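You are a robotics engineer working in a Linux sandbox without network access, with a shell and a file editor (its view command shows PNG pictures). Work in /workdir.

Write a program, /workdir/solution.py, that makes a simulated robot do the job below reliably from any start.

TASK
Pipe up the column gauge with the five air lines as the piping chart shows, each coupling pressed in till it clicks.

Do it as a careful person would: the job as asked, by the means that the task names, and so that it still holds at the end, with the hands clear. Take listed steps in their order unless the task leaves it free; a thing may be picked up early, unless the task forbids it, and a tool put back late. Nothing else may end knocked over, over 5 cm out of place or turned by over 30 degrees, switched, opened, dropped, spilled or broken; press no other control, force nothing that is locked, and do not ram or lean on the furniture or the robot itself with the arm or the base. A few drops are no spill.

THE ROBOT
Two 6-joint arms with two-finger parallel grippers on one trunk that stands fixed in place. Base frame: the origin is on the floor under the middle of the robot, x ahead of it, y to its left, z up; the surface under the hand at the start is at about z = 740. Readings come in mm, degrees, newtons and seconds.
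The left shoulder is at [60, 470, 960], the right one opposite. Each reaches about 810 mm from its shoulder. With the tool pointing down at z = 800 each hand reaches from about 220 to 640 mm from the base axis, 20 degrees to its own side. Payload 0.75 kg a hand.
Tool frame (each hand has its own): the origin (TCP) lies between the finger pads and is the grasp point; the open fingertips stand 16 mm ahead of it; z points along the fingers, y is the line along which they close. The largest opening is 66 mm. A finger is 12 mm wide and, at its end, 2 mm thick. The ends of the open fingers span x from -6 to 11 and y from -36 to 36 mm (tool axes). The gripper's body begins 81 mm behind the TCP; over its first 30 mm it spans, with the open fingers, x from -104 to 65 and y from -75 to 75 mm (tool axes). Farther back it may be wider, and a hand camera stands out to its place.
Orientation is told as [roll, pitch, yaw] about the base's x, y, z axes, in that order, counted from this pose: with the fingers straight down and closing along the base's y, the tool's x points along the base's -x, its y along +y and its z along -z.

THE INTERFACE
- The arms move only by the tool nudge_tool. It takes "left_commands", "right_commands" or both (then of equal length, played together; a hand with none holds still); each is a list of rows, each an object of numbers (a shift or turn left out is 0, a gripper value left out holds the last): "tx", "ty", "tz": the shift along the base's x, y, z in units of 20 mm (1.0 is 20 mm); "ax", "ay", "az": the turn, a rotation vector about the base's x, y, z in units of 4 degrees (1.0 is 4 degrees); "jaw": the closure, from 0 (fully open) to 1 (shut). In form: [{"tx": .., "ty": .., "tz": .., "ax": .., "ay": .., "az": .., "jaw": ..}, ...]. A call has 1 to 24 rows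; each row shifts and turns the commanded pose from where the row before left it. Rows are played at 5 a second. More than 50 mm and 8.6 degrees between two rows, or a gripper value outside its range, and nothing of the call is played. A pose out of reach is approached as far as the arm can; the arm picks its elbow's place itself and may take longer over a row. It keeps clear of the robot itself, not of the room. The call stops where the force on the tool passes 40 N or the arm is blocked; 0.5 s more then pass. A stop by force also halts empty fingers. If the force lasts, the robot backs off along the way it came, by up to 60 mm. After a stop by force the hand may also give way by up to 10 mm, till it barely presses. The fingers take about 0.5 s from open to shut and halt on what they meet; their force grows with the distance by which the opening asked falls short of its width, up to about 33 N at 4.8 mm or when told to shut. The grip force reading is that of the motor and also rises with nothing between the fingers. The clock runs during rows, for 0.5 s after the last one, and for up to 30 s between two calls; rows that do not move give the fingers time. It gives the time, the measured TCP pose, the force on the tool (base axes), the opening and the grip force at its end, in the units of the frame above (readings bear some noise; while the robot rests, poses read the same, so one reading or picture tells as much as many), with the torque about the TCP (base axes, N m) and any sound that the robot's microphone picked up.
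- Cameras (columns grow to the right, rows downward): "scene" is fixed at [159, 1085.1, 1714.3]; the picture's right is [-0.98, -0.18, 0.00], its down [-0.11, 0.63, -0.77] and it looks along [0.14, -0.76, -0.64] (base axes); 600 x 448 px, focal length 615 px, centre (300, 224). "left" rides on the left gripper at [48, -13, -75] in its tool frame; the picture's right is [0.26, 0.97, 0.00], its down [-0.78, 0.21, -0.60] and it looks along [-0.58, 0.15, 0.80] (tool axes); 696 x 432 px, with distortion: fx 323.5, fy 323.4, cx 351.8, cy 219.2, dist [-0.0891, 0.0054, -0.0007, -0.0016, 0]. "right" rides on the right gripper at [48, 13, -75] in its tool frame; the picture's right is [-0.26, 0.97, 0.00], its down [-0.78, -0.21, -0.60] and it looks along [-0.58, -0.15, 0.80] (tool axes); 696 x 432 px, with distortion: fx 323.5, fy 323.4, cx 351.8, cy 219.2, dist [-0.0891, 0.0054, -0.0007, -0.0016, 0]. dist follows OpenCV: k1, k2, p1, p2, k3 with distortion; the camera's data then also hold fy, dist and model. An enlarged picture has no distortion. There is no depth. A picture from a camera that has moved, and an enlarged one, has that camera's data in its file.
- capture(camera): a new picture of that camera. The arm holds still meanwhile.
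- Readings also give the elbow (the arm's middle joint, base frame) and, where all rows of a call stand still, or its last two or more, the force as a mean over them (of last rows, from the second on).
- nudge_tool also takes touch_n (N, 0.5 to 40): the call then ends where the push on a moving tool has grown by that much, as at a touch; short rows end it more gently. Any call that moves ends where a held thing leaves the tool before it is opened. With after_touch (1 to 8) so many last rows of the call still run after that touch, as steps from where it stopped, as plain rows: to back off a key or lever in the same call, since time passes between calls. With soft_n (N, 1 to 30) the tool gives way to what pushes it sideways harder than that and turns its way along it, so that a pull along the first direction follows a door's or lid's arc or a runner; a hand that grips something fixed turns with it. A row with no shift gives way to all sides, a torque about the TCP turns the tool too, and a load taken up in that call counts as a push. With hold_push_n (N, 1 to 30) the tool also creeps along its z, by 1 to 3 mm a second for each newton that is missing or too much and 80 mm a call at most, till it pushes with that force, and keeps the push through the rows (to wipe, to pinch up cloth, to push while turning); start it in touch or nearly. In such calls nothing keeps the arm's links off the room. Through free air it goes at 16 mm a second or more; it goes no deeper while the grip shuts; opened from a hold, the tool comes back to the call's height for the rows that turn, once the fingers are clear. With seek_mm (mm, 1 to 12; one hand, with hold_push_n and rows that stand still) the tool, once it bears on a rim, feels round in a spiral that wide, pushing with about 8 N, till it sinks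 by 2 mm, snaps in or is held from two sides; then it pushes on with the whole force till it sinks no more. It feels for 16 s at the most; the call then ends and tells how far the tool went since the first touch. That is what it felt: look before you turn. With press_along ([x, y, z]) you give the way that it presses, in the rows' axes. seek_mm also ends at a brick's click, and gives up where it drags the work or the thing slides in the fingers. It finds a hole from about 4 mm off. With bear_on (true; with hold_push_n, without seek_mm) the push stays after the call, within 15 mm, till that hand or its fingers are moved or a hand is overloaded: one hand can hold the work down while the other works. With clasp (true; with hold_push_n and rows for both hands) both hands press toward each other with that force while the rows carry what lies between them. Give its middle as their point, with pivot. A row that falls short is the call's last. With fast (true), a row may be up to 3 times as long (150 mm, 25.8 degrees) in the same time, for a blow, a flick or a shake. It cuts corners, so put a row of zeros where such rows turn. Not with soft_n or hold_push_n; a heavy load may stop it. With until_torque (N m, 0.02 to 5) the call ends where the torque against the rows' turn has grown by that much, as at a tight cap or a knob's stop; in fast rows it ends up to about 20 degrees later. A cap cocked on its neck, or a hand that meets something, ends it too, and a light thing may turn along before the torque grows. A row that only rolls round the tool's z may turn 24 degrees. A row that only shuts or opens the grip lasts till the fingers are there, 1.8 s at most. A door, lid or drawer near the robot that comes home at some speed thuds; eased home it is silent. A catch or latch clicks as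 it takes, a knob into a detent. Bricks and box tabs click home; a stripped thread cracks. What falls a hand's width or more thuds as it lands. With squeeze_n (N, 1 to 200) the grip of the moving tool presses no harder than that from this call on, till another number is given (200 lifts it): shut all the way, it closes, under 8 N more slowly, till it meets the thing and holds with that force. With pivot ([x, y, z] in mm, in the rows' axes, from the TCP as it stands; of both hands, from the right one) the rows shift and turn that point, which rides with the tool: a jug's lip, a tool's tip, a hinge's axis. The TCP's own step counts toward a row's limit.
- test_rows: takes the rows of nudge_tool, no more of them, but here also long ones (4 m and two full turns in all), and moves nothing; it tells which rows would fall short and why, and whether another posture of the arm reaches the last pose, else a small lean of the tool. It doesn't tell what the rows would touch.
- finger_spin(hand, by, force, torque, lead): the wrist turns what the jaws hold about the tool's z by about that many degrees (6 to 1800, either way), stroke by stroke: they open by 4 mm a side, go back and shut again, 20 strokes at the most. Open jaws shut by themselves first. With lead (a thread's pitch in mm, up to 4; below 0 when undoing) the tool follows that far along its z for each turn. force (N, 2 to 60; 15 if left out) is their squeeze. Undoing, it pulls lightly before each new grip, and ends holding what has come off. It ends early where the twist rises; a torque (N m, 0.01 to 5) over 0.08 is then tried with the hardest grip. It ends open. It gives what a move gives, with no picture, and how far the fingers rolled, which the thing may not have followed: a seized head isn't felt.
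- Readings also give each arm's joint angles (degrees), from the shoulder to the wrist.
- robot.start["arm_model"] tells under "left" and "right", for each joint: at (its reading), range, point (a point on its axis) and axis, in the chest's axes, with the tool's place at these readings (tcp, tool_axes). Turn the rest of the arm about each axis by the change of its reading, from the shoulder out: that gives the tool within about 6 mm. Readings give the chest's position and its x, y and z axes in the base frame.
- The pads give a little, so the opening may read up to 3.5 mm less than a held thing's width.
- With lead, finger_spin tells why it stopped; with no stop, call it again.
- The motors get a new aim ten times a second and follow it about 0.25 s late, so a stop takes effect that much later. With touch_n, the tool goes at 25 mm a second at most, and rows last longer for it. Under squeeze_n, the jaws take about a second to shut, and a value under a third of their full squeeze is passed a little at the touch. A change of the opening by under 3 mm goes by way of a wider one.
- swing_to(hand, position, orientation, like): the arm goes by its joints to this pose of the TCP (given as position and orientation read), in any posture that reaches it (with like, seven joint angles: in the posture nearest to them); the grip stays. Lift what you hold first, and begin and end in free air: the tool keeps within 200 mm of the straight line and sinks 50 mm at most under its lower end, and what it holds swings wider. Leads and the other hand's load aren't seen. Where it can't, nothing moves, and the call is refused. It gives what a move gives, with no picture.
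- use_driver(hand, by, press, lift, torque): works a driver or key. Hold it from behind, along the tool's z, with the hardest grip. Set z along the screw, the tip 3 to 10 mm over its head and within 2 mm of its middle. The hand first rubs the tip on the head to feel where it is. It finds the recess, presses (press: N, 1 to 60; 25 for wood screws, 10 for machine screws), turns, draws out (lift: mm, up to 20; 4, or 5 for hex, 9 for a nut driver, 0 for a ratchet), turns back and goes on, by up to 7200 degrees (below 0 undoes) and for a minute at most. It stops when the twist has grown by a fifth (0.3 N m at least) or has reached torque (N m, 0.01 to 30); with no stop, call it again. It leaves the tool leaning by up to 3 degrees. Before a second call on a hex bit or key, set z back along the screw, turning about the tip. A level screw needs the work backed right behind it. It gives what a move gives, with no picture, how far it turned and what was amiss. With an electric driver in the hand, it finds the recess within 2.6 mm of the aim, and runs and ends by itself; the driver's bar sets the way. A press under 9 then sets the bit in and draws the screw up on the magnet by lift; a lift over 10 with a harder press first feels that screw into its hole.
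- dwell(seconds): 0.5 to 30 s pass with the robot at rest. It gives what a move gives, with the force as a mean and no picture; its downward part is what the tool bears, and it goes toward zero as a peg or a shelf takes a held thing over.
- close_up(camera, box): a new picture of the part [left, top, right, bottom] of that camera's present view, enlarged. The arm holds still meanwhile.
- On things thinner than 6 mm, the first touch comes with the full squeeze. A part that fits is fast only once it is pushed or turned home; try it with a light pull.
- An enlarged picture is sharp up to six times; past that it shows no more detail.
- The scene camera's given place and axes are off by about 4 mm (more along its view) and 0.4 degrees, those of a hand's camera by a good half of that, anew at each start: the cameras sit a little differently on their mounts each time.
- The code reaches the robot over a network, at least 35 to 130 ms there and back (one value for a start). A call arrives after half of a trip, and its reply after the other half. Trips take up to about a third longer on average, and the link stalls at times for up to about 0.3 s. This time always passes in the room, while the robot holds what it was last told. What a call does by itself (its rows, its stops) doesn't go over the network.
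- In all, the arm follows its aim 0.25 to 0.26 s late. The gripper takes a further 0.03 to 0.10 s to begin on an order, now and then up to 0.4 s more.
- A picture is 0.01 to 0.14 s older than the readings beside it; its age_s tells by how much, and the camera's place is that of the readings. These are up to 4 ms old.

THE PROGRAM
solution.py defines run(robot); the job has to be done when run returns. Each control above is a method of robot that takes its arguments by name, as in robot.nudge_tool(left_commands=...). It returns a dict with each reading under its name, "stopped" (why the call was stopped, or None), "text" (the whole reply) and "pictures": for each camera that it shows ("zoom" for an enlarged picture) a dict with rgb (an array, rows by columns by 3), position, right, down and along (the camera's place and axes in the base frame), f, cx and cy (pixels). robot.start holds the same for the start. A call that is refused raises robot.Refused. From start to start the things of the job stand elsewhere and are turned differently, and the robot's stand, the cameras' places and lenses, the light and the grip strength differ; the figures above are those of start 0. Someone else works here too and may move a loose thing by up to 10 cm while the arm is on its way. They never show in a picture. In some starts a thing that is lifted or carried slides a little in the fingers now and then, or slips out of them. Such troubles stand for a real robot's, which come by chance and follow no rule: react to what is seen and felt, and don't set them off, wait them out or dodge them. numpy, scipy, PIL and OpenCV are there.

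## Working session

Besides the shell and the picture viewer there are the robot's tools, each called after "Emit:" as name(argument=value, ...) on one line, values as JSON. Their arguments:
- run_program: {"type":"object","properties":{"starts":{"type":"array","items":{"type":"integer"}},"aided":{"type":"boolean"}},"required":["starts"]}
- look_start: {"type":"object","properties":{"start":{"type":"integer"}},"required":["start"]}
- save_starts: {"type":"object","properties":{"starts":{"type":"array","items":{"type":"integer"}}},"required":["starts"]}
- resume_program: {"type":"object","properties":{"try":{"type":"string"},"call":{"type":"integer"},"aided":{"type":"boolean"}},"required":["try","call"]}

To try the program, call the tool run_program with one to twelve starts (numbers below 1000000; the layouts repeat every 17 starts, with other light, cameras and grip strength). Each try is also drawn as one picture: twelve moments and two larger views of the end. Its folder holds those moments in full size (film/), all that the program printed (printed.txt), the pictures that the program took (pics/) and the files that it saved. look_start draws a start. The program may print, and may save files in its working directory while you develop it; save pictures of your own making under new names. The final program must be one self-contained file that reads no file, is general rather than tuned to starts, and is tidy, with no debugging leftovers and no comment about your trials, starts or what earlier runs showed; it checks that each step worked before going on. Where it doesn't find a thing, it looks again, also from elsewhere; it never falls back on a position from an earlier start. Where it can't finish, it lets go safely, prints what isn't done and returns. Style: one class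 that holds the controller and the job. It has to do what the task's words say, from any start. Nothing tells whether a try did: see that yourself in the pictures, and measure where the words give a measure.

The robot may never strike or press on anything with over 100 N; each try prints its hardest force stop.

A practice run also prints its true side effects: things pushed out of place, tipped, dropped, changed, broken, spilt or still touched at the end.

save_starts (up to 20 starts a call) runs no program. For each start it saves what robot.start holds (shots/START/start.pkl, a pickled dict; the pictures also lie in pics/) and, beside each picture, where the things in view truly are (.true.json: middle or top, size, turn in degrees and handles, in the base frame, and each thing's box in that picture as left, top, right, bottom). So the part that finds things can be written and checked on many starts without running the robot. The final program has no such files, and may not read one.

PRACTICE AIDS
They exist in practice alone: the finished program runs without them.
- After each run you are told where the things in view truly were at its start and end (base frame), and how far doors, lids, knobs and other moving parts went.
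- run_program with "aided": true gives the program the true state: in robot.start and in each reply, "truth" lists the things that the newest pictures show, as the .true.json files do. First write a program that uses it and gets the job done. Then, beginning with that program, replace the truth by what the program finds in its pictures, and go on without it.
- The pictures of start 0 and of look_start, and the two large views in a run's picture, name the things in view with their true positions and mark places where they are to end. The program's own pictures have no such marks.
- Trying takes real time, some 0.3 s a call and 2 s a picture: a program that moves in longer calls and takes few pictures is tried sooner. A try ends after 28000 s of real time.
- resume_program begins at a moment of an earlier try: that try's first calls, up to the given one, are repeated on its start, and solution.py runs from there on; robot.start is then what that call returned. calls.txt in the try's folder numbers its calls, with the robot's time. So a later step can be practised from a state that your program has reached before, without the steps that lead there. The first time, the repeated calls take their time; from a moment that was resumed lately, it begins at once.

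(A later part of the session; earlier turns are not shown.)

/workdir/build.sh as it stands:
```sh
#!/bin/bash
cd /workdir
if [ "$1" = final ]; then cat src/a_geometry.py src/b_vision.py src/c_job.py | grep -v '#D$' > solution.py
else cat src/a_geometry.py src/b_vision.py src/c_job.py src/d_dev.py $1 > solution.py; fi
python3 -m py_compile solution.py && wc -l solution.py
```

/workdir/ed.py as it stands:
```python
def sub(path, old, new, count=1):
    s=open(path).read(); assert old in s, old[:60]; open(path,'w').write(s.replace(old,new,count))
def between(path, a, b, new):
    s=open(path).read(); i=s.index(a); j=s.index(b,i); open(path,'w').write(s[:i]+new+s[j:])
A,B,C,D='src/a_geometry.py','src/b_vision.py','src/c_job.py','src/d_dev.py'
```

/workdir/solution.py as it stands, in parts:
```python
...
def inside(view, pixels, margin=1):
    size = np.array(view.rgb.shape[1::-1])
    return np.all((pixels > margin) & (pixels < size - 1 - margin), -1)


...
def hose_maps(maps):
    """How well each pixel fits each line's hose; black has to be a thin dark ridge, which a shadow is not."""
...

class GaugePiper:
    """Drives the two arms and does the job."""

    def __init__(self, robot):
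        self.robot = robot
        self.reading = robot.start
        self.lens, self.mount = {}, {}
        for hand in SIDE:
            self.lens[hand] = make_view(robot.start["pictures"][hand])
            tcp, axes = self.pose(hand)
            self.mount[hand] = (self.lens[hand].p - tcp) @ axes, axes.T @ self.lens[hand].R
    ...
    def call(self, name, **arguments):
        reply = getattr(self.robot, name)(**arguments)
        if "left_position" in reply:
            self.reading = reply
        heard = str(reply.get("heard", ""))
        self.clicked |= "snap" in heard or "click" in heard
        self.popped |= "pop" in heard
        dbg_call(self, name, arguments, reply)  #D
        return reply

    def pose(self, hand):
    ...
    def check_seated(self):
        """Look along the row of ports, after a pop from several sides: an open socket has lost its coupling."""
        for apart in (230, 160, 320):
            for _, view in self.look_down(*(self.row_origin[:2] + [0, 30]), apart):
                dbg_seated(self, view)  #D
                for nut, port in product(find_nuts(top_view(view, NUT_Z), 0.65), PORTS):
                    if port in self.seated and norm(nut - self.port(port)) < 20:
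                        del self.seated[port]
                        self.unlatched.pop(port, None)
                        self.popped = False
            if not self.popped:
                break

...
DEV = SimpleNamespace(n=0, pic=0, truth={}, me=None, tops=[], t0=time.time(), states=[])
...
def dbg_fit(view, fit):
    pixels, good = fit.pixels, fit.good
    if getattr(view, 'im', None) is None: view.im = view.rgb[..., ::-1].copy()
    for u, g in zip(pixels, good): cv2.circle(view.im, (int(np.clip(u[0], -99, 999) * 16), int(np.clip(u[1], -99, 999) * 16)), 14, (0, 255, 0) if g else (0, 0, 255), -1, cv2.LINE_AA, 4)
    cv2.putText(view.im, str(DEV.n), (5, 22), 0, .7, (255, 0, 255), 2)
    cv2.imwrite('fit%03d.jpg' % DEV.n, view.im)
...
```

Emit:
run_program(starts=[2,14,104,326], aided=true)

```text
start 2: the program ran to its end; ended at 484 s after 417 calls; force stops 0; side effects: none; picture: runs/043_start2/film.png
truly, at the start (base frame, mm): black air line middle [363.0, 237.0, 743.0]; black coupling middle [394.0, 406.0, 747.0], turned -19.0 degrees; black coupling middle [331.0, 69.0, 747.0], turned -15.0 degrees; blue air line middle [377.0, -252.0, 743.0]; blue coupling middle [382.0, -70.0, 747.0], turned -3.0 degrees; blue coupling middle [373.0, -433.0, 747.0], turned -3.0 degrees; yellow air line middle [359.0, -6.0, 742.0]; yellow coupling middle [399.0, 273.0, 747.0], turned -15.0 degrees; yellow coupling middle [319.0, -284.0, 747.0], turned -14.0 degrees; red air line middle [321.0, 178.0, 743.0]; red coupling middle [338.0, 389.0, 747.0], turned -6.0 degrees; red coupling middle [304.0, -32.0, 747.0], turned -6.0 degrees; green air line middle [370.0, -6.0, 744.0]; green coupling middle [357.0, 264.0, 747.0], turned -82.0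 degrees; green coupling middle [359.0, -277.0, 747.0], turned -5.0 degrees
truly, at the end (base frame, mm): black air line middle [331.0, 223.0, 743.0]; black coupling middle [382.0, 387.0, 747.0], turned 165.0 degrees; black coupling middle [288.0, 57.0, 747.0], turned -10.0 degrees; blue air line middle [324.0, 113.0, 746.0]; blue coupling middle [267.0, 285.0, 747.0], turned -159.0 degrees; blue coupling middle [362.0, -64.0, 747.0], turned 3.0 degrees; yellow air line middle [330.0, 171.0, 751.0]; yellow coupling middle [288.0, 421.0, 747.0], turned -155.0 degrees; yellow coupling middle [381.0, -51.0, 748.0], turned -31.0 degrees; red air line middle [299.0, 184.0, 743.0]; red coupling middle [339.0, 392.0, 747.0], turned 0.0 degrees; red coupling middle [281.0, -26.0, 747.0], turned -172.0 degrees; green air line middle [337.0, 29.0, 744.0]; green coupling middle [327.0, 296.0, 747.0], turned 172.0 degrees; green coupling middle [357.0, -241.0, 747.0], turned 2.0 degrees
Not done: the black line is not in port BLOW or A.
Not done: the blue line is not in port B or AIR.
Not done: the yellow line is not in port 1 or RING.
Not done: the red line is not in port 2 or BORE.
Not done: the green line is not in port 3 or WIDTH.
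RESULT 0 0 misses 2 0

start 14: the program ran to its end; ended at 366 s after 313 calls; force stops 0; side effects: none; picture: runs/043_start14/film.png
truly, at the start (base frame, mm): black air line middle [379.0, 209.0, 743.0]; black coupling middle [332.0, 374.0, 747.0], turned 14.0 degrees; black coupling middle [426.0, 44.0, 747.0], turned 13.0 degrees; blue air line middle [314.0, -273.0, 743.0]; blue coupling middle [285.0, -94.0, 747.0], turned 7.0 degrees; blue coupling middle [342.0, -453.0, 747.0], turned 7.0 degrees; yellow air line middle [449.0, -24.0, 742.0]; yellow coupling middle [441.0, 257.0, 747.0], turned -1.0 degrees; yellow coupling middle [458.0, -305.0, 747.0], turned -1.0 degrees; red air line middle [359.0, 54.0, 743.0]; red coupling middle [336.0, 264.0, 747.0], turned 5.0 degrees; red coupling middle [381.0, -157.0, 747.0], turned 5.0 degrees; green air line middle [384.0, -71.0, 742.0]; green coupling middle [373.0, 200.0, 747.0], turned -1.0 degrees; green coupling middle [395.0, -342.0, 747.0], turned 0.0 degrees
truly, at the end (base frame, mm): black air line middle [383.0, 201.0, 745.0]; black coupling middle [343.0, 368.0, 747.0], turned -168.0 degrees; black coupling middle [431.0, 36.0, 747.0], turned 12.0 degrees; blue air line middle [314.0, -273.0, 743.0]; blue coupling middle [285.0, -94.0, 747.0], turned 7.0 degrees; blue coupling middle [342.0, -453.0, 747.0], turned 7.0 degrees; yellow air line middle [455.0, -167.0, 745.0]; yellow coupling middle [481.0, 102.0, 747.0], turned 173.0 degrees; yellow coupling middle [394.0, -393.0, 747.0], turned -34.0 degrees; red air line middle [358.0, 54.0, 743.0]; red coupling middle [336.0, 264.0, 747.0], turned 18.0 degrees; red coupling middle [376.0, -157.0, 747.0], turned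 -174.0 degrees; green air line middle [378.0, -71.0, 742.0]; green coupling middle [372.0, 201.0, 747.0], turned 0.0 degrees; green coupling middle [384.0, -342.0, 747.0], turned 6.0 degrees
Not done: the black line is not in port BLOW or A.
Not done: the blue line is not in port B or AIR.
Not done: the yellow line is not in port 1 or RING.
Not done: the red line is not in port 2 or BORE.
Not done: the green line is not in port 3 or WIDTH.
RESULT 0 0 misses 1 0

start 104: the program ran to its end; ended at 436 s after 399 calls; force stops 0; side effects: none; picture: runs/043_start104/film.png
truly, at the start (base frame, mm): black air line middle [363.0, 237.0, 743.0]; black coupling middle [394.0, 406.0, 747.0], turned -19.0 degrees; black coupling middle [331.0, 69.0, 747.0], turned -15.0 degrees; blue air line middle [377.0, -252.0, 743.0]; blue coupling middle [382.0, -70.0, 747.0], turned -3.0 degrees; blue coupling middle [373.0, -433.0, 747.0], turned -3.0 degrees; yellow air line middle [359.0, -6.0, 742.0]; yellow coupling middle [399.0, 273.0, 747.0], turned -15.0 degrees; yellow coupling middle [319.0, -284.0, 747.0], turned -14.0 degrees; red air line middle [321.0, 179.0, 743.0]; red coupling middle [338.0, 390.0, 747.0], turned -6.0 degrees; red coupling middle [304.0, -32.0, 747.0], turned -6.0 degrees; green air line middle [370.0, -6.0, 744.0]; green coupling middle [357.0, 264.0, 747.0], turned -82.0 degrees; green coupling middle [359.0, -277.0, 747.0], turned -5.0 degrees
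truly, at the end (base frame, mm): black air line middle [339.0, 236.0, 744.0]; black coupling middle [398.0, 398.0, 747.0], turned 162.0 degrees; black coupling middle [297.0, 70.0, 747.0], turned -10.0 degrees; blue air line middle [387.0, -13.0, 743.0]; blue coupling middle [384.0, 169.0, 747.0], turned 62.0 degrees; blue coupling middle [383.0, -194.0, 747.0], turned -5.0 degrees; yellow air line middle [329.0, 114.0, 750.0]; yellow coupling middle [283.0, 376.0, 747.0], turned -163.0 degrees; yellow coupling middle [404.0, -104.0, 749.0], turned -28.0 degrees; red air line middle [303.0, 182.0, 743.0]; red coupling middle [339.0, 390.0, 747.0], turned 27.0 degrees; red coupling middle [274.0, -28.0, 747.0], turned 137.0 degrees; green air line middle [334.0, 33.0, 747.0]; green coupling middle [338.0, 281.0, 747.0], turned 157.0 degrees; green coupling middle [371.0, -225.0, 747.0], turned -5.0 degrees
Not done: the black line is not in port BLOW or A.
Not done: the blue line is not in port B or AIR.
Not done: the yellow line is not in port 1 or RING.
Not done: the red line is not in port 2 or BORE.
Not done: the green line is not in port 3 or WIDTH.
RESULT 0 0 misses 2 0

start 326: the program ran to its end; ended at 238 s after 218 calls; force stops 0; side effects: none; picture: runs/043_start326/film.png
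truly, at the start (base frame, mm): black air line middle [414.0, 229.0, 743.0]; black coupling middle [453.0, 395.0, 747.0], turned -15.0 degrees; black coupling middle [375.0, 62.0, 747.0], turned -16.0 degrees; blue air line middle [427.0, -252.0, 743.0]; blue coupling middle [480.0, -79.0, 747.0], turned -19.0 degrees; blue coupling middle [371.0, -425.0, 747.0], turned -26.0 degrees; yellow air line middle [509.0, -159.0, 742.0]; yellow coupling middle [517.0, 122.0, 747.0], turned -4.0 degrees; yellow coupling middle [500.0, -441.0, 747.0], turned -4.0 degrees; red air line middle [419.0, -29.0, 743.0]; red coupling middle [428.0, 182.0, 747.0], turned -2.0 degrees; red coupling middle [391.0, -237.0, 747.0], turned -16.0 degrees; green air line middle [448.0, -51.0, 743.0]; green coupling middle [468.0, 220.0, 747.0], turned -5.0 degrees; green coupling middle [430.0, -321.0, 747.0], turned -8.0 degrees
truly, at the end (base frame, mm): black air line middle [414.0, 229.0, 743.0]; black coupling middle [453.0, 395.0, 747.0], turned -15.0 degrees; black coupling middle [375.0, 62.0, 747.0], turned -16.0 degrees; blue air line middle [427.0, -252.0, 743.0]; blue coupling middle [476.0, -78.0, 747.0], turned -13.0 degrees; blue coupling middle [371.0, -425.0, 747.0], turned 152.0 degrees; yellow air line middle [483.0, -275.0, 752.0]; yellow coupling middle [497.0, -5.0, 747.0], turned -8.0 degrees; yellow coupling middle [448.0, -529.0, 747.0], turned -168.0 degrees; red air line middle [419.0, -29.0, 743.0]; red coupling middle [428.0, 182.0, 747.0], turned -2.0 degrees; red coupling middle [391.0, -237.0, 747.0], turned -16.0 degrees; green air line middle [448.0, -51.0, 743.0]; green coupling middle [468.0, 220.0, 747.0], turned -5.0 degrees; green coupling middle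 [430.0, -321.0, 747.0], turned -12.0 degrees
Not done: the black line is not in port BLOW or A.
Not done: the blue line is not in port B or AIR.
Not done: the yellow line is not in port 1 or RING.
Not done: the red line is not in port 2 or BORE.
Not done: the green line is not in port 3 or WIDTH.
RESULT 0 0 misses 2 0
```

```bash
cd /workdir; for r in runs/043_*; do echo $r; grep -h "NEAR\|rake out\|STEP\|PICK FAILED\|no pick\|no steps\|STOP" $r/log.txt | sed -E 's/ +/ /g; s/STEP (.).* (lean.*) tail.*/S \1 \2/; s/rake out.*/RAKE/' | tr '\n' '|' | sed 's/NEAR/\n  NEAR/g'; echo; done
```

```text
runs/043_start104

  NEAR BORE [ -57.4 -182.4 -35. ] -104.8|S r lean 0 skew 0 tilt 20| RAKE| PICK FAILED 0.0|
  NEAR BORE [-101.2 -184.7 -35. ] -126.0|S r lean 18 skew 0 tilt 0|
  NEAR AIR [-45. 135.3 -35. ] 63.4|S l lean 0 skew 0 tilt 20| RAKE| PICK FAILED 0.0|
  NEAR AIR [-108.4 192. -35. ] 84.7|S l lean 33 skew 0 tilt 0|
  NEAR 3 [-103. -16.1 -35. ] 87.3|S l lean -15 skew 0 tilt 0|
  NEAR A [-54.1 295. -35. ] 86.2|S l lean 0 skew 0 tilt 20| RAKE| PICK FAILED 0.0|
  NEAR A [-103.7 298.7 -35. ] 90.0|S l lean 33 skew 0 tilt 0|
runs/043_start14

  NEAR BORE [ -45.7 -181.9 -35. ] -113.6|S r lean 0 skew 0 tilt 20| RAKE| PICK FAILED 0.2|
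  NEAR BORE [ -71.3 -183.9 -35. ] -126.0|S r lean 0 skew 0 tilt 0|
  NEAR AIR [-47. 117.5 -35. ] 71.3|S l lean 0 skew 0 tilt 20| RAKE| PICK FAILED 0.0|
  NEAR AIR [-97.2 129.6 -35. ] 77.7|S l lean 18 skew 0 tilt 0|
  NEAR 3 [-80.1 -82.4 -35. ] -144.2|S r lean 0 skew 0 tilt 0|no pick|
runs/043_start2

  NEAR BORE [ -56.4 -188.9 -35. ] -101.1|S r lean 0 skew 0 tilt 20| RAKE| PICK FAILED 0.0|
  NEAR BORE [ -97.4 -199. -35. ] -127.6|S r lean 18 skew 0 tilt 0|
  NEAR AIR [-178.5 84.1 -35. ] -106.6|S l lean 0 skew 0 tilt 0| PICK FAILED 65.9|
  NEAR AIR [-45.7 125.4 -35. ] 69.2|S l lean 0 skew 0 tilt 20| RAKE| PICK FAILED 2.4|
  NEAR AIR [-71.2 151.1 -35. ] 71.3|S l lean 33 skew 0 tilt 0|
  NEAR 3 [-96.1 -21.3 -35. ] 89.8|S l lean -15 skew 0 tilt 0|
  NEAR A [-56.7 299.1 -35. ] 83.4|S l lean 0 skew 0 tilt 20| RAKE| PICK FAILED 0.0|
  NEAR A [-102.2 308.4 -35. ] 93.7|S l lean 33 skew 0 tilt 0|
runs/043_start326

  NEAR BORE [ -78.8 -197.3 -35. ] -118.5|S r lean 0 skew 0 tilt 0|no pick|
  NEAR 3 [-50.4 -54.1 -35. ] -104.8|S r lean 0 skew 0 tilt 20| PICK FAILED 65.7|
  NEAR 3 [-53.7 -61.1 -35. ] -105.6|S r lean 0 skew 0 tilt 20| RAKE|no pick|
```

```bash
cd /workdir && sed -n 1,260p src/b_vision.py
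```

```text
# ---------------------------------------------------------------------------------------------- pictures

def make_view(picture):
    u, _, vt = np.linalg.svd(np.array([picture["right"], picture["down"], picture["along"]], float).T)
    return SimpleNamespace(rgb=picture["rgb"], p=np.array(picture["position"], float), R=u @ vt,
                           f=np.array([picture["f"], picture.get("fy", picture["f"])]),
                           c=np.array([picture["cx"], picture["cy"]]) - 0.5,
                           dist=np.array(picture.get("dist", np.zeros(5)), float))


def project(view, points):
    q = (points - view.p) @ view.R
    depth = np.maximum(q[..., 2], 1.0)
    x, y = q[..., 0] / depth, q[..., 1] / depth
    k1, k2, p1, p2, k3 = view.dist
    r = np.minimum(x * x + y * y, 3.0)
    g = 1 + r * (k1 + r * (k2 + r * k3))
    return np.stack([x * g + 2 * p1 * x * y + p2 * (r + 2 * x * x),
                     y * g + p1 * (r + 2 * y * y) + 2 * p2 * x * y], -1) * view.f + view.c


def rays(view, pixels):
    """Rays of unit depth through pixels of an enlarged picture."""
    q = (np.array(pixels, float).reshape(-1, 2) - view.c) / view.f
    return np.c_[q, np.ones(len(q))] @ view.R.T


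def pixels_per_mm(view, point):
    return view.f[0] / ((point - view.p) @ view.R[:, 2])


def inside(view, pixels, margin=1):
    size = np.array(view.rgb.shape[1::-1])
    return np.all((pixels > margin) & (pixels < size - 1 - margin), -1)


def sample(image, pixels):
    grid = pixels.reshape(-1, pixels.shape[-2], 2).astype(np.float32)
    parts = [cv2.remap(image, grid[i:i + 30000], None, cv2.INTER_LINEAR, borderMode=cv2.BORDER_REPLICATE)
             for i in range(0, len(grid), 30000)]
    return np.concatenate(parts).reshape(pixels.shape[:-1] + image.shape[2:])


def tints(rgb, seen):
    """How well each pixel fits each colour, with the table taken as white."""
    pixels = rgb[seen][::7]
    pale = pixels[np.ptp(pixels, axis=1) < 0.3 * pixels.mean(1) + 5]
    white = np.full(3, 200.0)
    if len(pale) > 20:
        white = np.median(pale[pale.mean(1) >= 0.7 * np.percentile(pale.mean(1), 95)], 0) + 1
    hue, sat, val = cv2.cvtColor((rgb / white).astype(np.float32), cv2.COLOR_RGB2HSV).transpose(2, 0, 1)
    sat = sat * val / (val + 0.04)
    maps = {name: ramp(np.abs(wrap(hue - middle)), width + 8, width - 4) * ramp(sat, 0.18, 0.38)
            for name, middle, width in (("red", 0, 22), ("yellow", 45, 17), ("green", 138, 35), ("blue", 216, 22))}
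    maps["brass"] = ramp(np.abs(hue - 43), 27, 17) * ramp(sat, 0.12, 0.32)
    maps["grey"] = ramp(sat, 0.4, 0.2)
    maps["black"] = maps["grey"] * ramp(val, 0.58, 0.4)
    maps["value"] = val
    return {name: (m * seen).astype(np.float32) for name, m in maps.items()}


def top_view(view, z):
    """The picture laid out on a level plane, 1 mm a pixel, x along the rows; the fingers are left out."""
    height, width = view.rgb.shape[:2]
    corners = rays(view, [(u, v) for u in (0, width) for v in (0, height)])
    corners = corners[:, :2] * (view.p[2] - z) / np.maximum(-corners[:, 2:], 1e-3)
    low, high = view.p[:2] + np.clip([corners.min(0) - 10, corners.max(0) + 10], -550, 550)
    y, x = np.meshgrid(np.arange(low[1], high[1] + 30), np.arange(low[0], high[0] + 30))
    pixels = project(view, np.dstack([x, y, np.full(x.shape, z)]))
    free = np.ones((height, width), np.uint8)
    for finger in view.fingers:
        outline = cv2.convexHull(np.clip(project(view, finger), -20000, 20000).astype(np.int32))
        cv2.fillConvexPoly(free, outline, 0)
    seen = inside(view, pixels) & (sample(free, pixels) > 0)
    seen[[0, -1]] = seen[:, [0, -1]] = False
    scale = view.f[0] * -view.R[2, 2] / (view.p[2] - z)
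    rgb = sample(cv2.GaussianBlur(view.rgb, (0, 0), max(0.35 * scale, 0.3)), pixels).astype(np.float32)
    maps = tints(rgb, seen)
    top = SimpleNamespace(corner=low, z=z, eye=view.p, seen=seen, maps=maps, hoses=hose_maps(maps))
    top.rgb = rgb * seen[..., None]  #D
    return top


def peaks(score, least, apart):
    found = np.argwhere((score > least) & (score >= cv2.dilate(score, np.ones((apart, apart)))))
    return found[np.argsort(-score[tuple(found.T)])]


def find_nuts(top, least=0.3):
    """The middles of brass rings of a nut's size."""
    radius = np.hypot(*np.mgrid[-21:22, -21:22])

    def ring(inner, outer):
        kernel = ((radius >= inner) & (radius <= outer)).astype(np.float32)
        return cv2.filter2D(top.maps["brass"], -1, kernel / kernel.sum())

    score = ring(5.5, 8.2)**2 * (1 - ring(0, 3)) * np.clip(1 - 2 * ring(17, 21), 0, 1)
    score = cv2.GaussianBlur(score, (0, 0), 1)
    top.score = score  #D
    nuts = []
    for i, j in peaks(score, least, 25)[:14]:
        w = np.maximum(cv2.getRectSubPix(score, (7, 7), (float(j), float(i))) - 0.6 * score[i, j], 0)
        nuts.append(np.r_[top.corner + [i, j] + np.array([w.sum(1), w.sum(0)]) @ np.arange(-3, 4) / w.sum(), top.z])
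    return nuts


def match_row(nuts):
    """Pairs (index of a nut, port) for the placing of the row of ports that explains the most nuts."""
    names, marks = list(PORTS), np.array(list(PORTS.values()))
    spots = np.array([nut[1] + 1j * nut[0] for nut in nuts])
    best, pairs = 0, []
    for i, j in np.ndindex(len(spots), len(spots)):
        for a, b in zip(*np.triu_indices(len(marks), 1)):
            scale = (spots[i] - spots[j]) / (marks[a] - marks[b])
            if abs(scale - 1) < 0.25:
                miss = np.abs(spots[:, None] - spots[i] - scale * (marks - marks[a]))
                score = np.exp(-(miss.min(0) / 9)**2).sum()
                if score > best:
                    best, pairs = score, [(k, names[m.argmin()]) for k, m in enumerate(miss) if m.min() < 22]
    return pairs


def patch(along, across):
    return np.array([(a, b) for a in along for b in across], float)


# Parts of a lying coupling and of what lies round it: height over its axis, points along and across it.
PARTS = {"collar": (7, patch((-19, -15, -11, -7), (-4.5, -1.5, 1.5, 4.5))),
         "sleeve": (6, patch((-0.5, 2.5, 5.5), (-4, -2, 0, 2, 4))),
         "nose": (3, patch((13, 15, 17, 19), (-1.5, 0, 1.5))),
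         "hose": (0, patch((-26, -29, -32), (0,))),
         "round nose": (0, np.r_[patch((11, 14, 17, 20, 23), (-8, 8)), patch((28,), (-6, -3, 0, 3, 6))]),
         "beside collar": (0, patch((-18, -14, -10, -6), (-11.5, 11.5))),
         "beside hose": (0, patch((-29, -33), (-7, 7)))}


def coupling_score(top, colour, poses):
    """How much each pose (x, y, yaw) looks like a lying coupling of this colour, from 0 to 1."""
    c, s = np.cos(np.radians(poses[:, 2:])), np.sin(np.radians(poses[:, 2:]))
    eye = (top.eye[:2] - poses[0, :2]) / (top.eye[2] - top.z)
    x, y = poses[:, :1] - top.corner[0], poses[:, 1:2] - top.corner[1]

    def at(name, part):
        height, points = PARTS[part]
        a, b = points[:, 0] - height * (eye[0] * c + eye[1] * s), points[:, 1]
        return sample(top.maps[name], np.stack([y + a * s + b * c, x + a * c - b * s], -1))

    def mean(name, part):
        return at(name, part).mean(1)

    sleeve, stray = at("grey", "sleeve").reshape(-1, 3, 5).mean(1), at("brass", "round nose")
    terms = [mean(colour, "collar")**1.5, (sleeve.min(1) + sleeve.mean(1)) / 2,
             0.15 + 0.85 * mean("brass", "nose"), 1 - 0.3 * stray.max(1) - 0.6 * stray.mean(1)]
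    if colour == "black":
        dark = mean("value", "collar") + 0.02
        flanks, behind = (at("value", part).reshape(len(poses), -1, 2).mean(1)
                          for part in ("beside collar", "beside hose"))
        terms += [ramp(mean("value", "sleeve") / dark, 1.1, 1.7), ramp(flanks.max(1) / dark, 1.1, 2.2),
                  0.25 + 0.75 * ramp(behind.mean(1) / (mean("value", "hose") + 0.02), 1.05, 1.7),
                  0.5 + 0.5 * ramp(behind.min(1) / dark, 1.0, 1.5)]
    else:
        terms += [1 - 0.9 * mean(colour, "beside collar"), 0.5 + 0.5 * mean(colour, "hose"),
                  1 - 0.7 * mean(colour, "beside hose")]
    return np.prod(terms, 0)


def find_couplings(top, colour):
    """Lying couplings of one colour, searched for round each blob that may be a collar."""
    blobs = cv2.GaussianBlur(top.maps[colour], (0, 0), 3.5) - 0.8 * cv2.GaussianBlur(top.maps[colour], (0, 0), 10)
    found = []
    for collar in peaks(blobs, 0.25, 9)[:40] + top.corner:
        trials = np.mgrid[-3:4:3, -3:4:3, 0:360:10].reshape(3, -1).T.astype(float)
        for step in (1.5, 0.7, 0):
            yaws = np.radians(trials[:, 2])
            poses = trials + np.c_[collar + 12.5 * np.c_[np.cos(yaws), np.sin(yaws)], 0 * yaws]
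            score = coupling_score(top, colour, poses)
            if score.max() < 0.08:
                break
            trials = trials[score.argmax()] + step * np.mgrid[-2:3, -2:3, -6:7:3].reshape(3, -1).T
        if score.max() > 0.22:
            *place, yaw = poses[score > 0.95 * score.max()].mean(0)
            found.append(SimpleNamespace(colour=colour, p=np.r_[place, top.z], yaw=wrap(yaw), score=score.max(),
                                         tail=0))
    return found


def hose_maps(maps):
    """How well each pixel fits each line's hose; black has to be a thin dark ridge, which a shadow is not."""
    value = maps["value"]
    ridge = cv2.morphologyEx(value, cv2.MORPH_CLOSE, np.ones((17, 17)))
    hoses = {colour: maps[colour] for colour in CHART}
    hoses["black"] = (maps["grey"] * ramp(value / (ridge + 0.01), 0.5, 0.3) * (value > 0)).astype(np.float32)
    return hoses


def find_strands(top):
    """Points on the hoses and collars, by colour, 2 mm apart; specks are left out."""
    strands = {}
    for colour, fit in top.hoses.items():
        _, labels, stats, _ = cv2.connectedComponentsWithStats((fit > 0.6).astype(np.uint8))
        kept = (fit > 0.6) & (stats[labels, cv2.CC_STAT_AREA] > 60)
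        strands[colour] = 2 * np.argwhere(kept[::2, ::2]) + top.corner
    return strands


def join_tops(tops, corner, shape, colours):
    """One map of the hoses from several top views, each shifted till these lines agree with the earlier views."""
    whole = SimpleNamespace(corner=corner, hoses={colour: np.zeros(shape, np.float32) for colour in CHART})
    remoteness = np.full(shape, np.inf)
    whole.rgb = np.zeros(shape + (3,), np.float32)  #D
    for top in tops:
        def placed(image):
            x, y = top.corner - corner
            return cv2.warpAffine(image.astype(np.float32), np.array([[1, 0, y], [0, 1, x]]), shape[::-1])

        def overlap(old, new):
            return np.maximum(cv2.matchTemplate(np.pad(old.astype(np.float32), 14), placed(new), cv2.TM_CCORR), 0)

        common, old, new = np.zeros((3, 29, 29))
        for colour in colours:
            common += overlap(whole.hoses[colour], top.hoses[colour])
            old += overlap(whole.hoses[colour]**2, top.seen)
            new += overlap(remoteness < np.inf, top.hoses[colour]**2)
        shifts = np.mgrid[-14:15, -14:15].reshape(2, -1).T
        agreement = (common / (np.sqrt(old * new) + 100)).ravel() - 4e-4 * np.sum(shifts**2, 1)
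        top.corner = top.corner + shifts[agreement.argmax()]
        rows, columns = np.indices(shape)
        distance = np.hypot(rows + corner[0] - top.eye[0] - 100, columns + corner[1] - top.eye[1])
        better = (distance < remoteness) & (cv2.erode(placed(top.seen), np.ones((7, 7))) > 0.9)
        remoteness[better] = distance[better]
        for colour in CHART:
            whole.hoses[colour][better] = placed(top.hoses[colour])[better]
        whole.rgb[better] = placed(top.rgb)[better]  #D
    return whole


def hose_tips(whole, colour, known):
    """Adds to the known tips of a line, till there are two, the far points of its longest stretch on the table."""
    shown = whole.hoses[colour] > 0.6
    shown[:45] = shown[-15:] = False
    labels = cv2.connectedComponents(cv2.dilate(shown.astype(np.uint8), np.ones((9, 9))))[1] * shown
    sizes = np.bincount(labels[shown], minlength=1)
    points = np.argwhere(labels == sizes.argmax()) + whole.corner
    while len(known) < 2 and sizes.max() > 200:
        known = known + [points[cdist(points, known or [points.mean(0)]).argmax()]]
    return known


def trace_hose(whole, colour, tips):
    """The course of a hose between two points, in pixels of the map: the way that keeps best to its colour."""
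    fit = cv2.GaussianBlur(whole.hoses[colour], (0, 0), 0.8)
    cost, index = (1 + 12 * (1 - fit)**2).ravel(), np.arange(fit.size).reshape(fit.shape)
    a = np.tile(index[1:-1, 1:-1].ravel(), 4)
    b = a + np.repeat([1, fit.shape[1], fit.shape[1] - 1, fit.shape[1] + 1], len(a) // 4)
    lengths = np.repeat([1, 1, 1.41, 1.41], len(a) // 4)
    graph = csr_matrix(((cost[a] + cost[b]) * lengths, (a, b)), (fit.size, fit.size))
    node, goal = (index[tuple(np.clip(tip - whole.corner, 1, np.array(fit.shape) - 2).astype(int))] for tip in tips)
    onward = dijkstra(graph, False, goal, return_predecessors=True)[1]
```

```bash
cd /workdir && sed -n 260,502p src/b_vision.py
```

```text
    onward = dijkstra(graph, False, goal, return_predecessors=True)[1]
    nodes = []
    while node >= 0:
        nodes.append(node)
        node = onward[node]
    return np.c_[np.unravel_index(nodes, fit.shape)]


def find_crossings(whole, courses, loose):
    """Pairs (upper, lower) of crossing lines: the course of the lower one shows the upper one's colour."""
    found = []
    for upper, lower in permutations(courses, 2):
        course = courses[lower]
        own, other = (whole.hoses[colour][tuple(course.T)] for colour in (lower, upper))
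        cover = (other * (1 - own)) * (cdist(course, courses[upper]).min(1) < 3)
        for end in loose[upper]:
            body = (end.p + np.arange(-18, 10, 3)[:, None] * level(end.yaw))[:, :2] - whole.corner
            cover = np.maximum(cover, 0.5 * (1 - own) * (cdist(course, body).min(1) < 5))
        if np.convolve(cover * (course[:, 0] < len(whole.hoses[lower]) - 18), np.ones(7)).max() > 1:
            found.append((upper, lower))
    return found


def clearance(strands, colour, centre, yaw):
    """How far to the side of a coupling's axis other lines keep, along the stretch where the fingers grip it."""
    points = np.concatenate([p for c, p in strands.items() if c != colour]) - centre[:2]
    along, across = points @ level(yaw)[:2], np.abs(points @ level(yaw + 90)[:2])
    return np.sort(np.r_[across[np.abs(along + GRIP_BACK + 1) < 12], [30] * 3])[2]


def clutter(strands, colour, centre, reach):
    """How much of other lines lies round a place; a hose across it gives about 1."""
    points = np.concatenate([p for c, p in strands.items() if c != colour]) - centre[:2]
    return np.sum(np.hypot(*points.T) < reach) / (2 * reach)


# ---------------------------------------------------------------------------------------------- edge fits
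# An outline is a list of curves (points, outward directions, whether the edge is one of brass).
# A leeway tells how far a fit may shift and turn it, along and about its own axes.

NUT_LEEWAY, COUPLING_LEEWAY = (10, 10, 10, 6, 6, 10), (10, 10, 10, 8, 8, 0.01)
HELD_LEEWAY, FINGER_LEEWAY = (1, 1, 1, 2, 2, 0.01), (10, 10, 10, 0.3, 0.3, 0.3)


def arc(radius, z, first, last, count):
    angles = np.linspace(first, last, count)
    return np.c_[radius * np.cos(angles), radius * np.sin(angles), np.full(count, z)]


def nut_outline(eye):
    """The upper and side edges of a port's nut and the rim of its socket; the origin is the top's middle."""
    corners = np.concatenate([arc(r, z, 0, 5 * np.pi / 3, 6) for r, z in ((9.2, 0), (10.4, -0.65), (10.4, -7.2))])
    toward = unit(eye)
    right = unit(np.cross(UP, toward) + [1e-6, 0, 0])
    flat = (corners - eye) @ np.array([right, np.cross(toward, right)]).T / -((corners - eye) @ toward)[:, None]
    hull = cv2.convexHull((flat * 1000).astype(np.float32), returnPoints=False)[:, 0]
    rim = arc(4.6, 0.26, 0, 2 * np.pi * 39 / 40, 40)
    curves = [(rim, -rim, True)]
    for i, j in zip(hull, np.roll(hull, -1)):
        length = norm(flat[i] - flat[j]) * norm(eye)
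        if length >= 2.5 and min(i, j) < 12:
            shares = np.linspace(0.7 / length, 1 - 0.7 / length, int(length / 0.8))
            points = corners[i] + np.outer(shares, corners[j] - corners[i])
            curves.append((points, points + 3.6 * UP, True))
    return curves


def coupling_outline(eye):
    """The flanks of nose, sleeve and collar, and the near halves of the rims between them."""
    facing, distance = np.arctan2(eye[1], eye[0]), np.hypot(eye[0], eye[1])
    curves = []
    for radius, first, last, brass in ((NOSE_RADIUS, 1.45, NOSE_LENGTH - 3, True),
                                       (RADIUS, NOSE_LENGTH + 1, SLEEVE_END - 0.5, False),
                                       (RADIUS, SLEEVE_END + 1, 2 * HALF_LENGTH - 2.2, False)):
        for side in (-1, 1):
            angle = facing + side * np.arccos(radius / max(distance, radius))
            points = arc(radius, 0, angle, angle, 1) + (HALF_LENGTH - np.arange(first, last, 0.6))[:, None] * UP
            curves.append((points, points * [1, 1, 0], brass))
    for radius, back, span, count in ((NOSE_RADIUS - 0.95, 0, 1.1, 9), (RADIUS - 0.5, NOSE_LENGTH, 1.2, 24),
                                      (RADIUS, SLEEVE_END, 1.3, 26)):
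        points = arc(radius, HALF_LENGTH - back, facing - span, facing + span, count)
        curves.append((points, UP + 0 * points, back == 0))
    return curves


def finger_outline(eye):
    """The ends of the fully open fingers and the two edges that run back from each, in the tool frame."""
    edges = np.array([((-1.9, 33.4, 16.6), (7.8, 33.4, 16.6), (0, 0, 1)),
                      ((-1.9, 33.4, 16.6), (-16, 37.3, -24), (-1, 0, 0)),
                      ((7.8, 36.8, 16.6), (14.3, 48.9, -14), (1, 0, 0))])
    return [(np.linspace(first, last, 26)[2:-2], np.tile(outward, (22, 1)), False)
            for side in (1, -1) for first, last, outward in edges * [1, side, 1]]


def edge_points(view, outline, p, R):
    """An outline's points, their pixels, their outward normals in the picture, and which are brass."""
    curves = outline((view.p - p) @ R)
    points, outward = (np.concatenate([curve[k] for curve in curves]) for k in (0, 1))
    along = np.concatenate([np.gradient(curve[0], axis=0) for curve in curves])
    brass = np.concatenate([[curve[2]] * len(curve[0]) for curve in curves])
    pixels = project(view, p + points @ R.T)
    tangent, out = (project(view, p + (points + 0.01 * unit(d)) @ R.T) - pixels for d in (along, outward))
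    normals = unit(np.c_[tangent[:, 1], -tangent[:, 0]])
    return points, pixels, normals * np.sign(np.sum(normals * out, 1))[:, None], brass


def log_channels(view, blur):
    logs = np.log(view.rgb.astype(np.float32) + 25)
    return cv2.GaussianBlur(np.dstack([logs, logs[..., 0] - logs[..., 2]]), (0, 0), blur)


def edge_strength(step, brass):
    return np.where(brass, -step[..., 3], np.sqrt(np.mean(step[..., :3]**2, -1)))


def search_outline(view, outline, poses, span):
    """Of these poses, each shifted across the picture by up to span, the one that lies best on edges."""
    scale = pixels_per_mm(view, poses[0][0])
    blur = max(0.3 * scale, 1.0)
    channels = log_channels(view, blur) * np.float32(2.5 * blur)
    gx, gy = cv2.Sobel(channels, -1, 1, 0, scale=1 / 8), cv2.Sobel(channels, -1, 0, 1, scale=1 / 8)
    steps = np.arange(-span * scale, span * scale + 1, 1.5 * blur)
    shifts = np.stack(np.meshgrid(steps, steps), -1).reshape(-1, 2)
    best = (-np.inf,)
    for p, R in poses:
        _, pixels, normals, brass = (a[::2] for a in edge_points(view, outline, p, R))
        pixels = pixels + shifts[:, None]
        strength = edge_strength(sample(gx, pixels) * normals[:, :1] + sample(gy, pixels) * normals[:, 1:], brass)
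        score = (np.tanh(strength / 0.35) * inside(view, pixels)) @ (1 + brass) / (1 + brass).sum()
        if score.max() > best[0]:
            ray = rays(view, project(view, p) + shifts[score.argmax()])[0]
            best = (score.max(), view.p + ray * ((p - view.p) @ view.R[:, 2]), R)
    return best[1:]


def fit_outline(view, outline, start, leeway):
    """Pull an outline onto the picture's edges. Gives its pose and the share of it that lies on edges."""
    p, R = start
    leeway = np.array(leeway, float)
    scale = pixels_per_mm(view, p)
    channels = log_channels(view, 0.9)
    for reach in (1.2, 0.8, 0.5, 0.3, 0.3):
        points, pixels, normals, brass = edge_points(view, outline, p, R)
        width = max(reach * scale, 2.5)
        offsets = np.arange(-np.ceil(width) - 2, np.ceil(width) + 2.1, 0.5)
        sideways = 0.15 * scale * np.c_[-normals[:, 1], normals[:, 0]]
        profile = np.mean([sample(channels, (pixels + k * sideways)[:, None] + offsets[:, None] * normals[:, None])
                           for k in range(-2, 3)], 0)
        strength, offsets = edge_strength(profile[:, 4:] - profile[:, :-4], brass[:, None]), offsets[2:-2]
        peak = np.pad((strength[:, 1:-1] >= strength[:, :-2]) & (strength[:, 1:-1] > strength[:, 2:]), ((0, 0), (1, 1)))
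        merit = peak * np.minimum(strength, 0.25 + 0.2 * strength) * np.exp(-0.5 * (offsets / width)**2)
        k, i = np.arange(len(points)), np.clip(merit.argmax(1), 1, len(offsets) - 2)
        before, top, after = strength[k, i - 1], strength[k, i], strength[k, i + 1]
        vertex = 0.25 * peak[k, i] * (before - after) / np.minimum(before - 2 * top + after, -1e-6)
        goals = pixels + normals * (offsets[i] + vertex)[:, None]
        trust = ramp(top, 0.02, 0.12) * peak[k, i] * inside(view, pixels)
        for step in range(5):
            moved = [p + R @ x[:3] + points @ (R @ turn(x[3:])).T for x in np.r_[np.zeros((1, 6)), 0.01 * np.eye(6)]]
            misses = np.sum((project(view, np.array(moved)) - goals) * normals, 2) / scale
            miss, slopes = misses[0], (misses[1:] - misses[0]) / 0.01
            weight = trust / (1 + (miss / max(reach / (2 + step), 0.07, 0.7 / scale))**2)**2 / max(0.12, 1.2 / scale)**2
            drift = np.r_[(p - start[0]) @ R, turn_of(start[1].T @ R)]
            x = -np.linalg.solve((slopes * weight) @ slopes.T + np.diag(leeway**-2),
                                 slopes @ (weight * miss) + drift / leeway**2)
            p, R = p + R @ x[:3], R @ turn(x[3:])
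    good = (np.abs(miss) < max(0.12, 1 / scale)) & (trust > 0.3)
    fit = SimpleNamespace(p=p, R=R, share=good.sum() / max(inside(view, pixels).sum(), 0.6 * len(good)))
    fit.pixels, fit.good = pixels, good  #D
    return fit


def best_fit(view, outline, groups, span, leeway):
    """Search and fit from each group of poses, and keep the fit that lies best on the edges."""
    fits = [fit_outline(view, outline, search_outline(view, outline, poses, span), leeway) for poses in groups]
    fit = max(fits, key=lambda fit: fit.share)
    dbg_fit(view, fit)  #D
    return fit


def along_sight(view, place, axes, depths):
    """A group of poses for each depth, shifted by it along the line of sight."""
    return [[(place + depth * unit(place - view.p), axes)] for depth in depths]


def fit_coupling(view, groups, span):
    return best_fit(view, coupling_outline, groups, span, COUPLING_LEEWAY)


def fit_lying(view, end, depths, span):
    """Improve a lying coupling's place and yaw, which may be off by these depths. False if it doesn't fit."""
    groups = [[(end.p + depth * unit(end.p - view.p), np.array([level(yaw + 90), UP, level(yaw)]).T)
               for yaw in end.yaw + np.array([-4, 0, 4])] for depth in depths]
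    fit = fit_coupling(view, groups, span)
    dbg("   fit %.2f" % fit.share, fit.p - end.p, wrap(bearing(fit.R[:, 2]) - end.yaw))  #D
    good = fit.share > (0.75 if abs(fit.p[2] - end.p[2]) > max(depths) + 1 else 0.55)
    if good:
        end.p, end.yaw = fit.p, bearing(fit.R[:, 2])
    return good


def fit_nut(view, place, axes, span):
    """Fit a nut near a place; if it fits badly, try also with small patches of glare taken for brass."""
    depths = np.linspace(-span, span, 3 * int(span / 10 + 1)).reshape(3, -1)
    groups = [[(place + depth * unit(place - view.p), axes) for depth in group] for group in depths]
    plain = best_fit(view, nut_outline, groups, span, NUT_LEEWAY)
    if plain.share > 0.7:
        return plain
    glare = view.rgb.min(2) > 215
    _, labels, stats, _ = cv2.connectedComponentsWithStats(glare.astype(np.uint8), connectivity=4)
    glare &= stats[labels, cv2.CC_STAT_AREA] < 200 * pixels_per_mm(view, place)**2
    tinted = variant(view, rgb=np.where(glare[..., None], np.uint8([255, 225, 130]), view.rgb))
    other = best_fit(tinted, nut_outline, groups, span, NUT_LEEWAY)
    return other if other.share > plain.share + 0.15 * (plain.share > 0.55) else plain


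def hose_at_nut(view, nut, tip):
    """How much it looks as if a hose ran over a nut: a long curve with an edge on each side, from 0 to 1."""
    scale = pixels_per_mm(view, nut.p)
    logs = log_channels(view, 0.2 * scale)[..., :3]
    logs = np.dstack([logs, 2 * (logs - logs.mean(2, keepdims=True))])
    gx, gy = (cv2.Sobel(logs, -1, *order, scale=scale / 8) for order in ((1, 0), (0, 1)))
    shown = np.ones(gx.shape[:2], np.float32)          # all but the held coupling
    for start, radius in ((NOSE_RADIUS, NOSE_RADIUS), (NOSE_LENGTH + 5, RADIUS)):
        ends = project(view, tip + np.outer([start, 40], nut.R[:, 2])).astype(int)
        cv2.line(shown, *ends.tolist(), 0, int(2.6 * radius * scale))
    maps = np.dstack([(gx * gx).mean(2), (gx * gy).mean(2), (gy * gy).mean(2), shown])
    along, offsets = np.arange(-22.5, 23, 1.5)[:, None], np.arange(-8.75, 9, 0.25)[:, None, None]
    middle, best = project(view, nut.p + 2 * nut.R[:, 2]), 0
    for angle, bow in product(range(0, 180, 5), np.arange(-4, 5) / 200):
        t, n = level(angle)[:2], level(angle + 90)[:2]
        normals = unit(n - 2 * bow * along * t)
        pixels = middle + scale * (along * t + bow * along**2 * n + offsets * normals)
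        xx, xy, yy, seen = sample(maps, pixels).transpose(2, 0, 1)
        across = xx * normals[:, 0]**2 + 2 * xy * normals.prod(1) + yy * normals[:, 1]**2
        edge = ramp(np.sqrt(np.abs(across)) - 2.5 * np.sqrt(np.abs(xx + yy - across)), 0.02, 0.12)
        edge, seen = cv2.dilate(edge, np.ones((3, 1))), seen * inside(view, pixels)
        for width in (14, 17, 20):
            weight = seen[width:] * seen[:-width]
            both = np.minimum(edge[width:], edge[:-width]) * weight
            halves = [both[:, half].sum(1) / np.maximum(weight[:, half].sum(1), 6)
                      for half in (slice(16), slice(15, None))]
            best = max(best, np.sqrt(halves[0] * halves[1]).max())
    return best
```

```bash
cd /workdir && python3 - <<'E'
from ed import *
sub(B,"""    top = SimpleNamespace(corner=low, z=z, eye=view.p, seen=seen, maps=maps, hoses=hose_maps(maps))
    top.rgb = rgb * seen[..., None]  #D
    return top
""","""    return SimpleNamespace(corner=low, z=z, eye=view.p, seen=seen, maps=maps, hoses=hose_maps(maps), rgb=rgb * seen[..., None])  #D
    return SimpleNamespace(corner=low, z=z, eye=view.p, seen=seen, maps=maps, hoses=hose_maps(maps))
""")
sub(B,"""    fit = SimpleNamespace(p=p, R=R, share=good.sum() / max(inside(view, pixels).sum(), 0.6 * len(good)))
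    fit.pixels, fit.good = pixels, good  #D
    return fit
""","""    return SimpleNamespace(p=p, R=R, share=good.sum() / max(inside(view, pixels).sum(), 0.6 * len(good)), pixels=pixels, good=good)  #D
    return SimpleNamespace(p=p, R=R, share=good.sum() / max(inside(view, pixels).sum(), 0.6 * len(good)))
""")
sub(B,"""    fit = max(fits, key=lambda fit: fit.share)
    dbg_fit(view, fit)  #D
    return fit
""","""    dbg_fit(view, max(fits, key=lambda fit: fit.share))  #D
    return max(fits, key=lambda fit: fit.share)
""")
sub(C,"""
class GaugePiper:""","""

class GaugePiper:""")
E
./build.sh final && python3 - <<'E'
import ast,re
s=open('/workdir/solution.py').read()
t=ast.parse(s)
names=[n.name for n in ast.walk(t) if isinstance(n,(ast.FunctionDef,ast.ClassDef))]
for n in t.body:
    if isinstance(n,ast.Assign):
        names+=[x.id for tg in n.targets for x in ast.walk(tg) if isinstance(x,ast.Name)]
    if isinstance(n,(ast.Import,ast.ImportFrom)): names+=[(a.asname or a.name) for a in n.names]
print('unused',[n for n in names if len(re.findall(r'\b'+n+r'\b',s))<2])
print('long',[i+1 for i,l in enumerate(s.split('\n')) if len(l)>120])
print('triple blank',[s[:m.start()].count('\n') for m in re.finditer(r'\n\n\n\n',s)])
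print('dbg',re.findall(r'dbg\w*|DEV|open\(|truth|pickle',s))
# unused locals
for f in ast.walk(t):
    if isinstance(f,ast.FunctionDef):
        st={x.id for x in ast.walk(f) if isinstance(x,ast.Name) and isinstance(x.ctx,ast.Store)}|{a.arg for a in f.args.args}
        ld={x.id for x in ast.walk(f) if isinstance(x,ast.Name) and isinstance(x.ctx,ast.Load)}
        u=st-ld-{'_','self'}
        if u: print(f.name,u)
attrs=set(re.findall(r'self\.(\w+)',s)); print([a for a in attrs if len(re.findall(r'\.'+a+r'\b',s))<2 and 'def '+a not in s])
E
grep -n "#" solution.py | grep -v "# ----" ; grep -n -B3 -A2 "^class" solution.py; python3 -m pyflakes solution.py 2>&1 | head
```

```text
1654 solution.py
unused ['__init__']
long []
triple blank [642]
dbg []
finger_outline {'eye'}
[]
16:# The piping chart, and each line's length between the middles of its couplings.
21:# The ports are hex nuts in one row; each is given by its distance to the left of port 2.
24:LONE_PORTS = {"left": ("BLOW",), "right": ("BORE", "RING", "WIDTH")}      # far from their neighbours
29:BLOCK_FRONT, TABLE_FRONT = -33, -290     # ahead of the row of ports
31:# A coupling: brass nose, steel sleeve, coloured collar. Its frame has z toward the nose.
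34:ARCH = 110                               # of a line's length goes into the arch over a seated coupling
36:# A coupling is gripped this far behind its middle, with the fingers leaning toward its nose, so that
37:# the hand's camera sees both the nose and the port while it is pressed in.
39:GRIP_TILT = 20                                   # sideways, for a coupling that lies close along a block
41:FINGER_HEEL = np.array([-2, 0, 16.6])            # the corner of the fingertips that is lowest while they pick
42:FINGER_CORNER = np.array([7.8, 0, 16.6])         # and the one that is lowest while they press
43:GRIP_PUSH = 13                                   # N; beyond this a coupling may slide in the grip
47:HAND_LENGTH = 199.7                                         # from the wrist to the TCP
48:JOINT_STIFFNESS = np.array([200, 240, 160, 90, 90, 30])     # N m per radian, from the shoulder out
133:    twist = max(abs(spin), abs(wrap(roll + spin)) * (bend < 20))     # a straight wrist turns by its last joint alone
277:# Parts of a lying coupling and of what lies round it: height over its axis, points along and across it.
443:# An outline is a list of curves (points, outward directions, whether the edge is one of brass).
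444:# A leeway tells how far a fit may shift and turn it, along and about its own axes.
622:    shown = np.ones(gx.shape[:2], np.float32)          # all but the held coupling
658:        self.eye = {hand: self.mount[hand][0] for hand in SIDE}     # where each camera really sits on its hand
660:        self.camera_error = {hand: np.zeros(6) for hand in SIDE}    # turn and shift, high over the table
661:        self.port_offsets = {hand: {} for hand in SIDE}             # port -> where the hand found it instead
663:        self.seated = {}                                            # port -> colour
664:        self.moves = {colour: [] for colour in CHART}               # where it was laid since it was last plugged
666:        self.unlatched = {}                                         # port -> the step that left its coupling so
1228:        if grip.tilt and len(self.misses_at(end)) % 2:      # no room behind it: pull it clear by its hose first
1349:        # A poor fit is unsure of the distance, so along the line of sight it is weighed against the guess.
644-
645-
646-
647:class GaugePiper:
648-    """Drives the two arms and does the job."""
649-
python3.13: No module named pyflakes
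```

```bash
cd /workdir && python3 - <<'E'
from ed import *
sub(C,"""

class GaugePiper:""","""
class GaugePiper:""")
E
./build.sh final && grep -n -B3 "^class" solution.py; ls runs/041_start345 | grep -v "^fit\|^map\|^state\|^scene\|^lost"; sed -n '1,6p;40,60p' runs/041_start345/calls.txt | cut -c1-220; df -h /workdir | tail -1
```

```text
1653 solution.py
643-    return best
644-
645-
646:class GaugePiper:
calls.txt
film
film.png
log.txt
pics
printed.txt
solution.py
1 0.8 s nudge_tool
2 0.9 s capture
3 1.9 s nudge_tool
4 2.0 s capture
5 3.7 s nudge_tool
6 5.2 s nudge_tool
40 40.4 s nudge_tool
41 41.6 s nudge_tool
42 42.6 s nudge_tool
43 45.0 s nudge_tool
44 48.6 s nudge_tool
45 48.7 s close_up
46 51.0 s nudge_tool
47 51.1 s close_up
48 52.6 s nudge_tool
49 53.4 s nudge_tool
50 53.4 s close_up
51 54.5 s nudge_tool
52 55.3 s nudge_tool
53 56.1 s nudge_tool
54 56.9 s nudge_tool
55 57.6 s nudge_tool
56 58.9 s nudge_tool
57 60.3 s nudge_tool
58 61.6 s nudge_tool
59 63.0 s nudge_tool
60 64.4 s nudge_tool
/dev/vda        252G   13G   69G  16% /
```

```bash
cd /workdir && grep -h "STOP\|HEARD" runs/04[01]*/log.txt | sed -E 's/[0-9]+(\.[0-9]+)?/N/g' | sort | uniq -c | sort -rn | head; grep -c "left the\|no longer\|slipped" runs/04[01]*/log.txt | tr '\n' ' '
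```

```text
      4    STOP call N stopped in row N (right hand): the held thing left the tool; the commanded pose is now the measured one
      3    STOP call N stopped in row N (right hand): the force on the tool passed its limit at N N (the readings are from after the
      2    STOP call N stopped in row N (left hand): the held thing left the tool; the commanded pose is now the measured one
      2    HEARD call N thud
      1    STOP call N stopped in row N (right hand): the force on the tool passed its limit at N N (the readings are from after th
      1    HEARD call N thud, thud
      1    HEARD call N pop
runs/040_start330/log.txt:1 runs/040_start331/log.txt:0 runs/040_start332/log.txt:0 runs/040_start333/log.txt:0 runs/040_start334/log.txt:0 runs/040_start335/log.txt:1 runs/040_start336/log.txt:2 runs/040_start337/log.txt:0 runs/040_start338/log.txt:0 runs/040_start339/log.txt:0 runs/040_start340/log.txt:1 runs/040_start341/log.txt:0 runs/041_start342/log.txt:0 runs/041_start343/log.txt:1 runs/041_start344/log.txt:0 runs/041_start345/log.txt:0 runs/041_start346/log.txt:0 runs/041_start349/log.txt:0 runs/041_start351/log.txt:0 runs/041_start352/log.txt:0 runs/041_start353/log.txt:0 runs/041_start355/log.txt:0 runs/041_start357/log.txt:0 runs/041_start368/log.txt:0 
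```

```bash
cd /workdir && python3 - <<'E'
from ed import *
sub(C,"""        self.popped |= "pop" in heard
""","""        self.popped |= "pop" in heard
        if "left the tool" in str(reply.get("stopped")):
            print("What the hand held has slipped from its fingers.")
""")
sub(C,"""                        del self.seated[port]
                        self.unlatched.pop(port, None)
""","""                        print(f"The {self.seated.pop(port)} line has come out of port {port} again.")
                        self.unlatched.pop(port, None)
""")
E
./build.sh final && md5sum solution.py && cp solution.py final_v1.py && python3 -c "print([(n,n%17) for n in range(374,386)])"
```

```text
1655 solution.py
62cb539e10be7231fbab6958fa838fed  solution.py
[(374, 0), (375, 1), (376, 2), (377, 3), (378, 4), (379, 5), (380, 6), (381, 7), (382, 8), (383, 9), (384, 10), (385, 11)]
```

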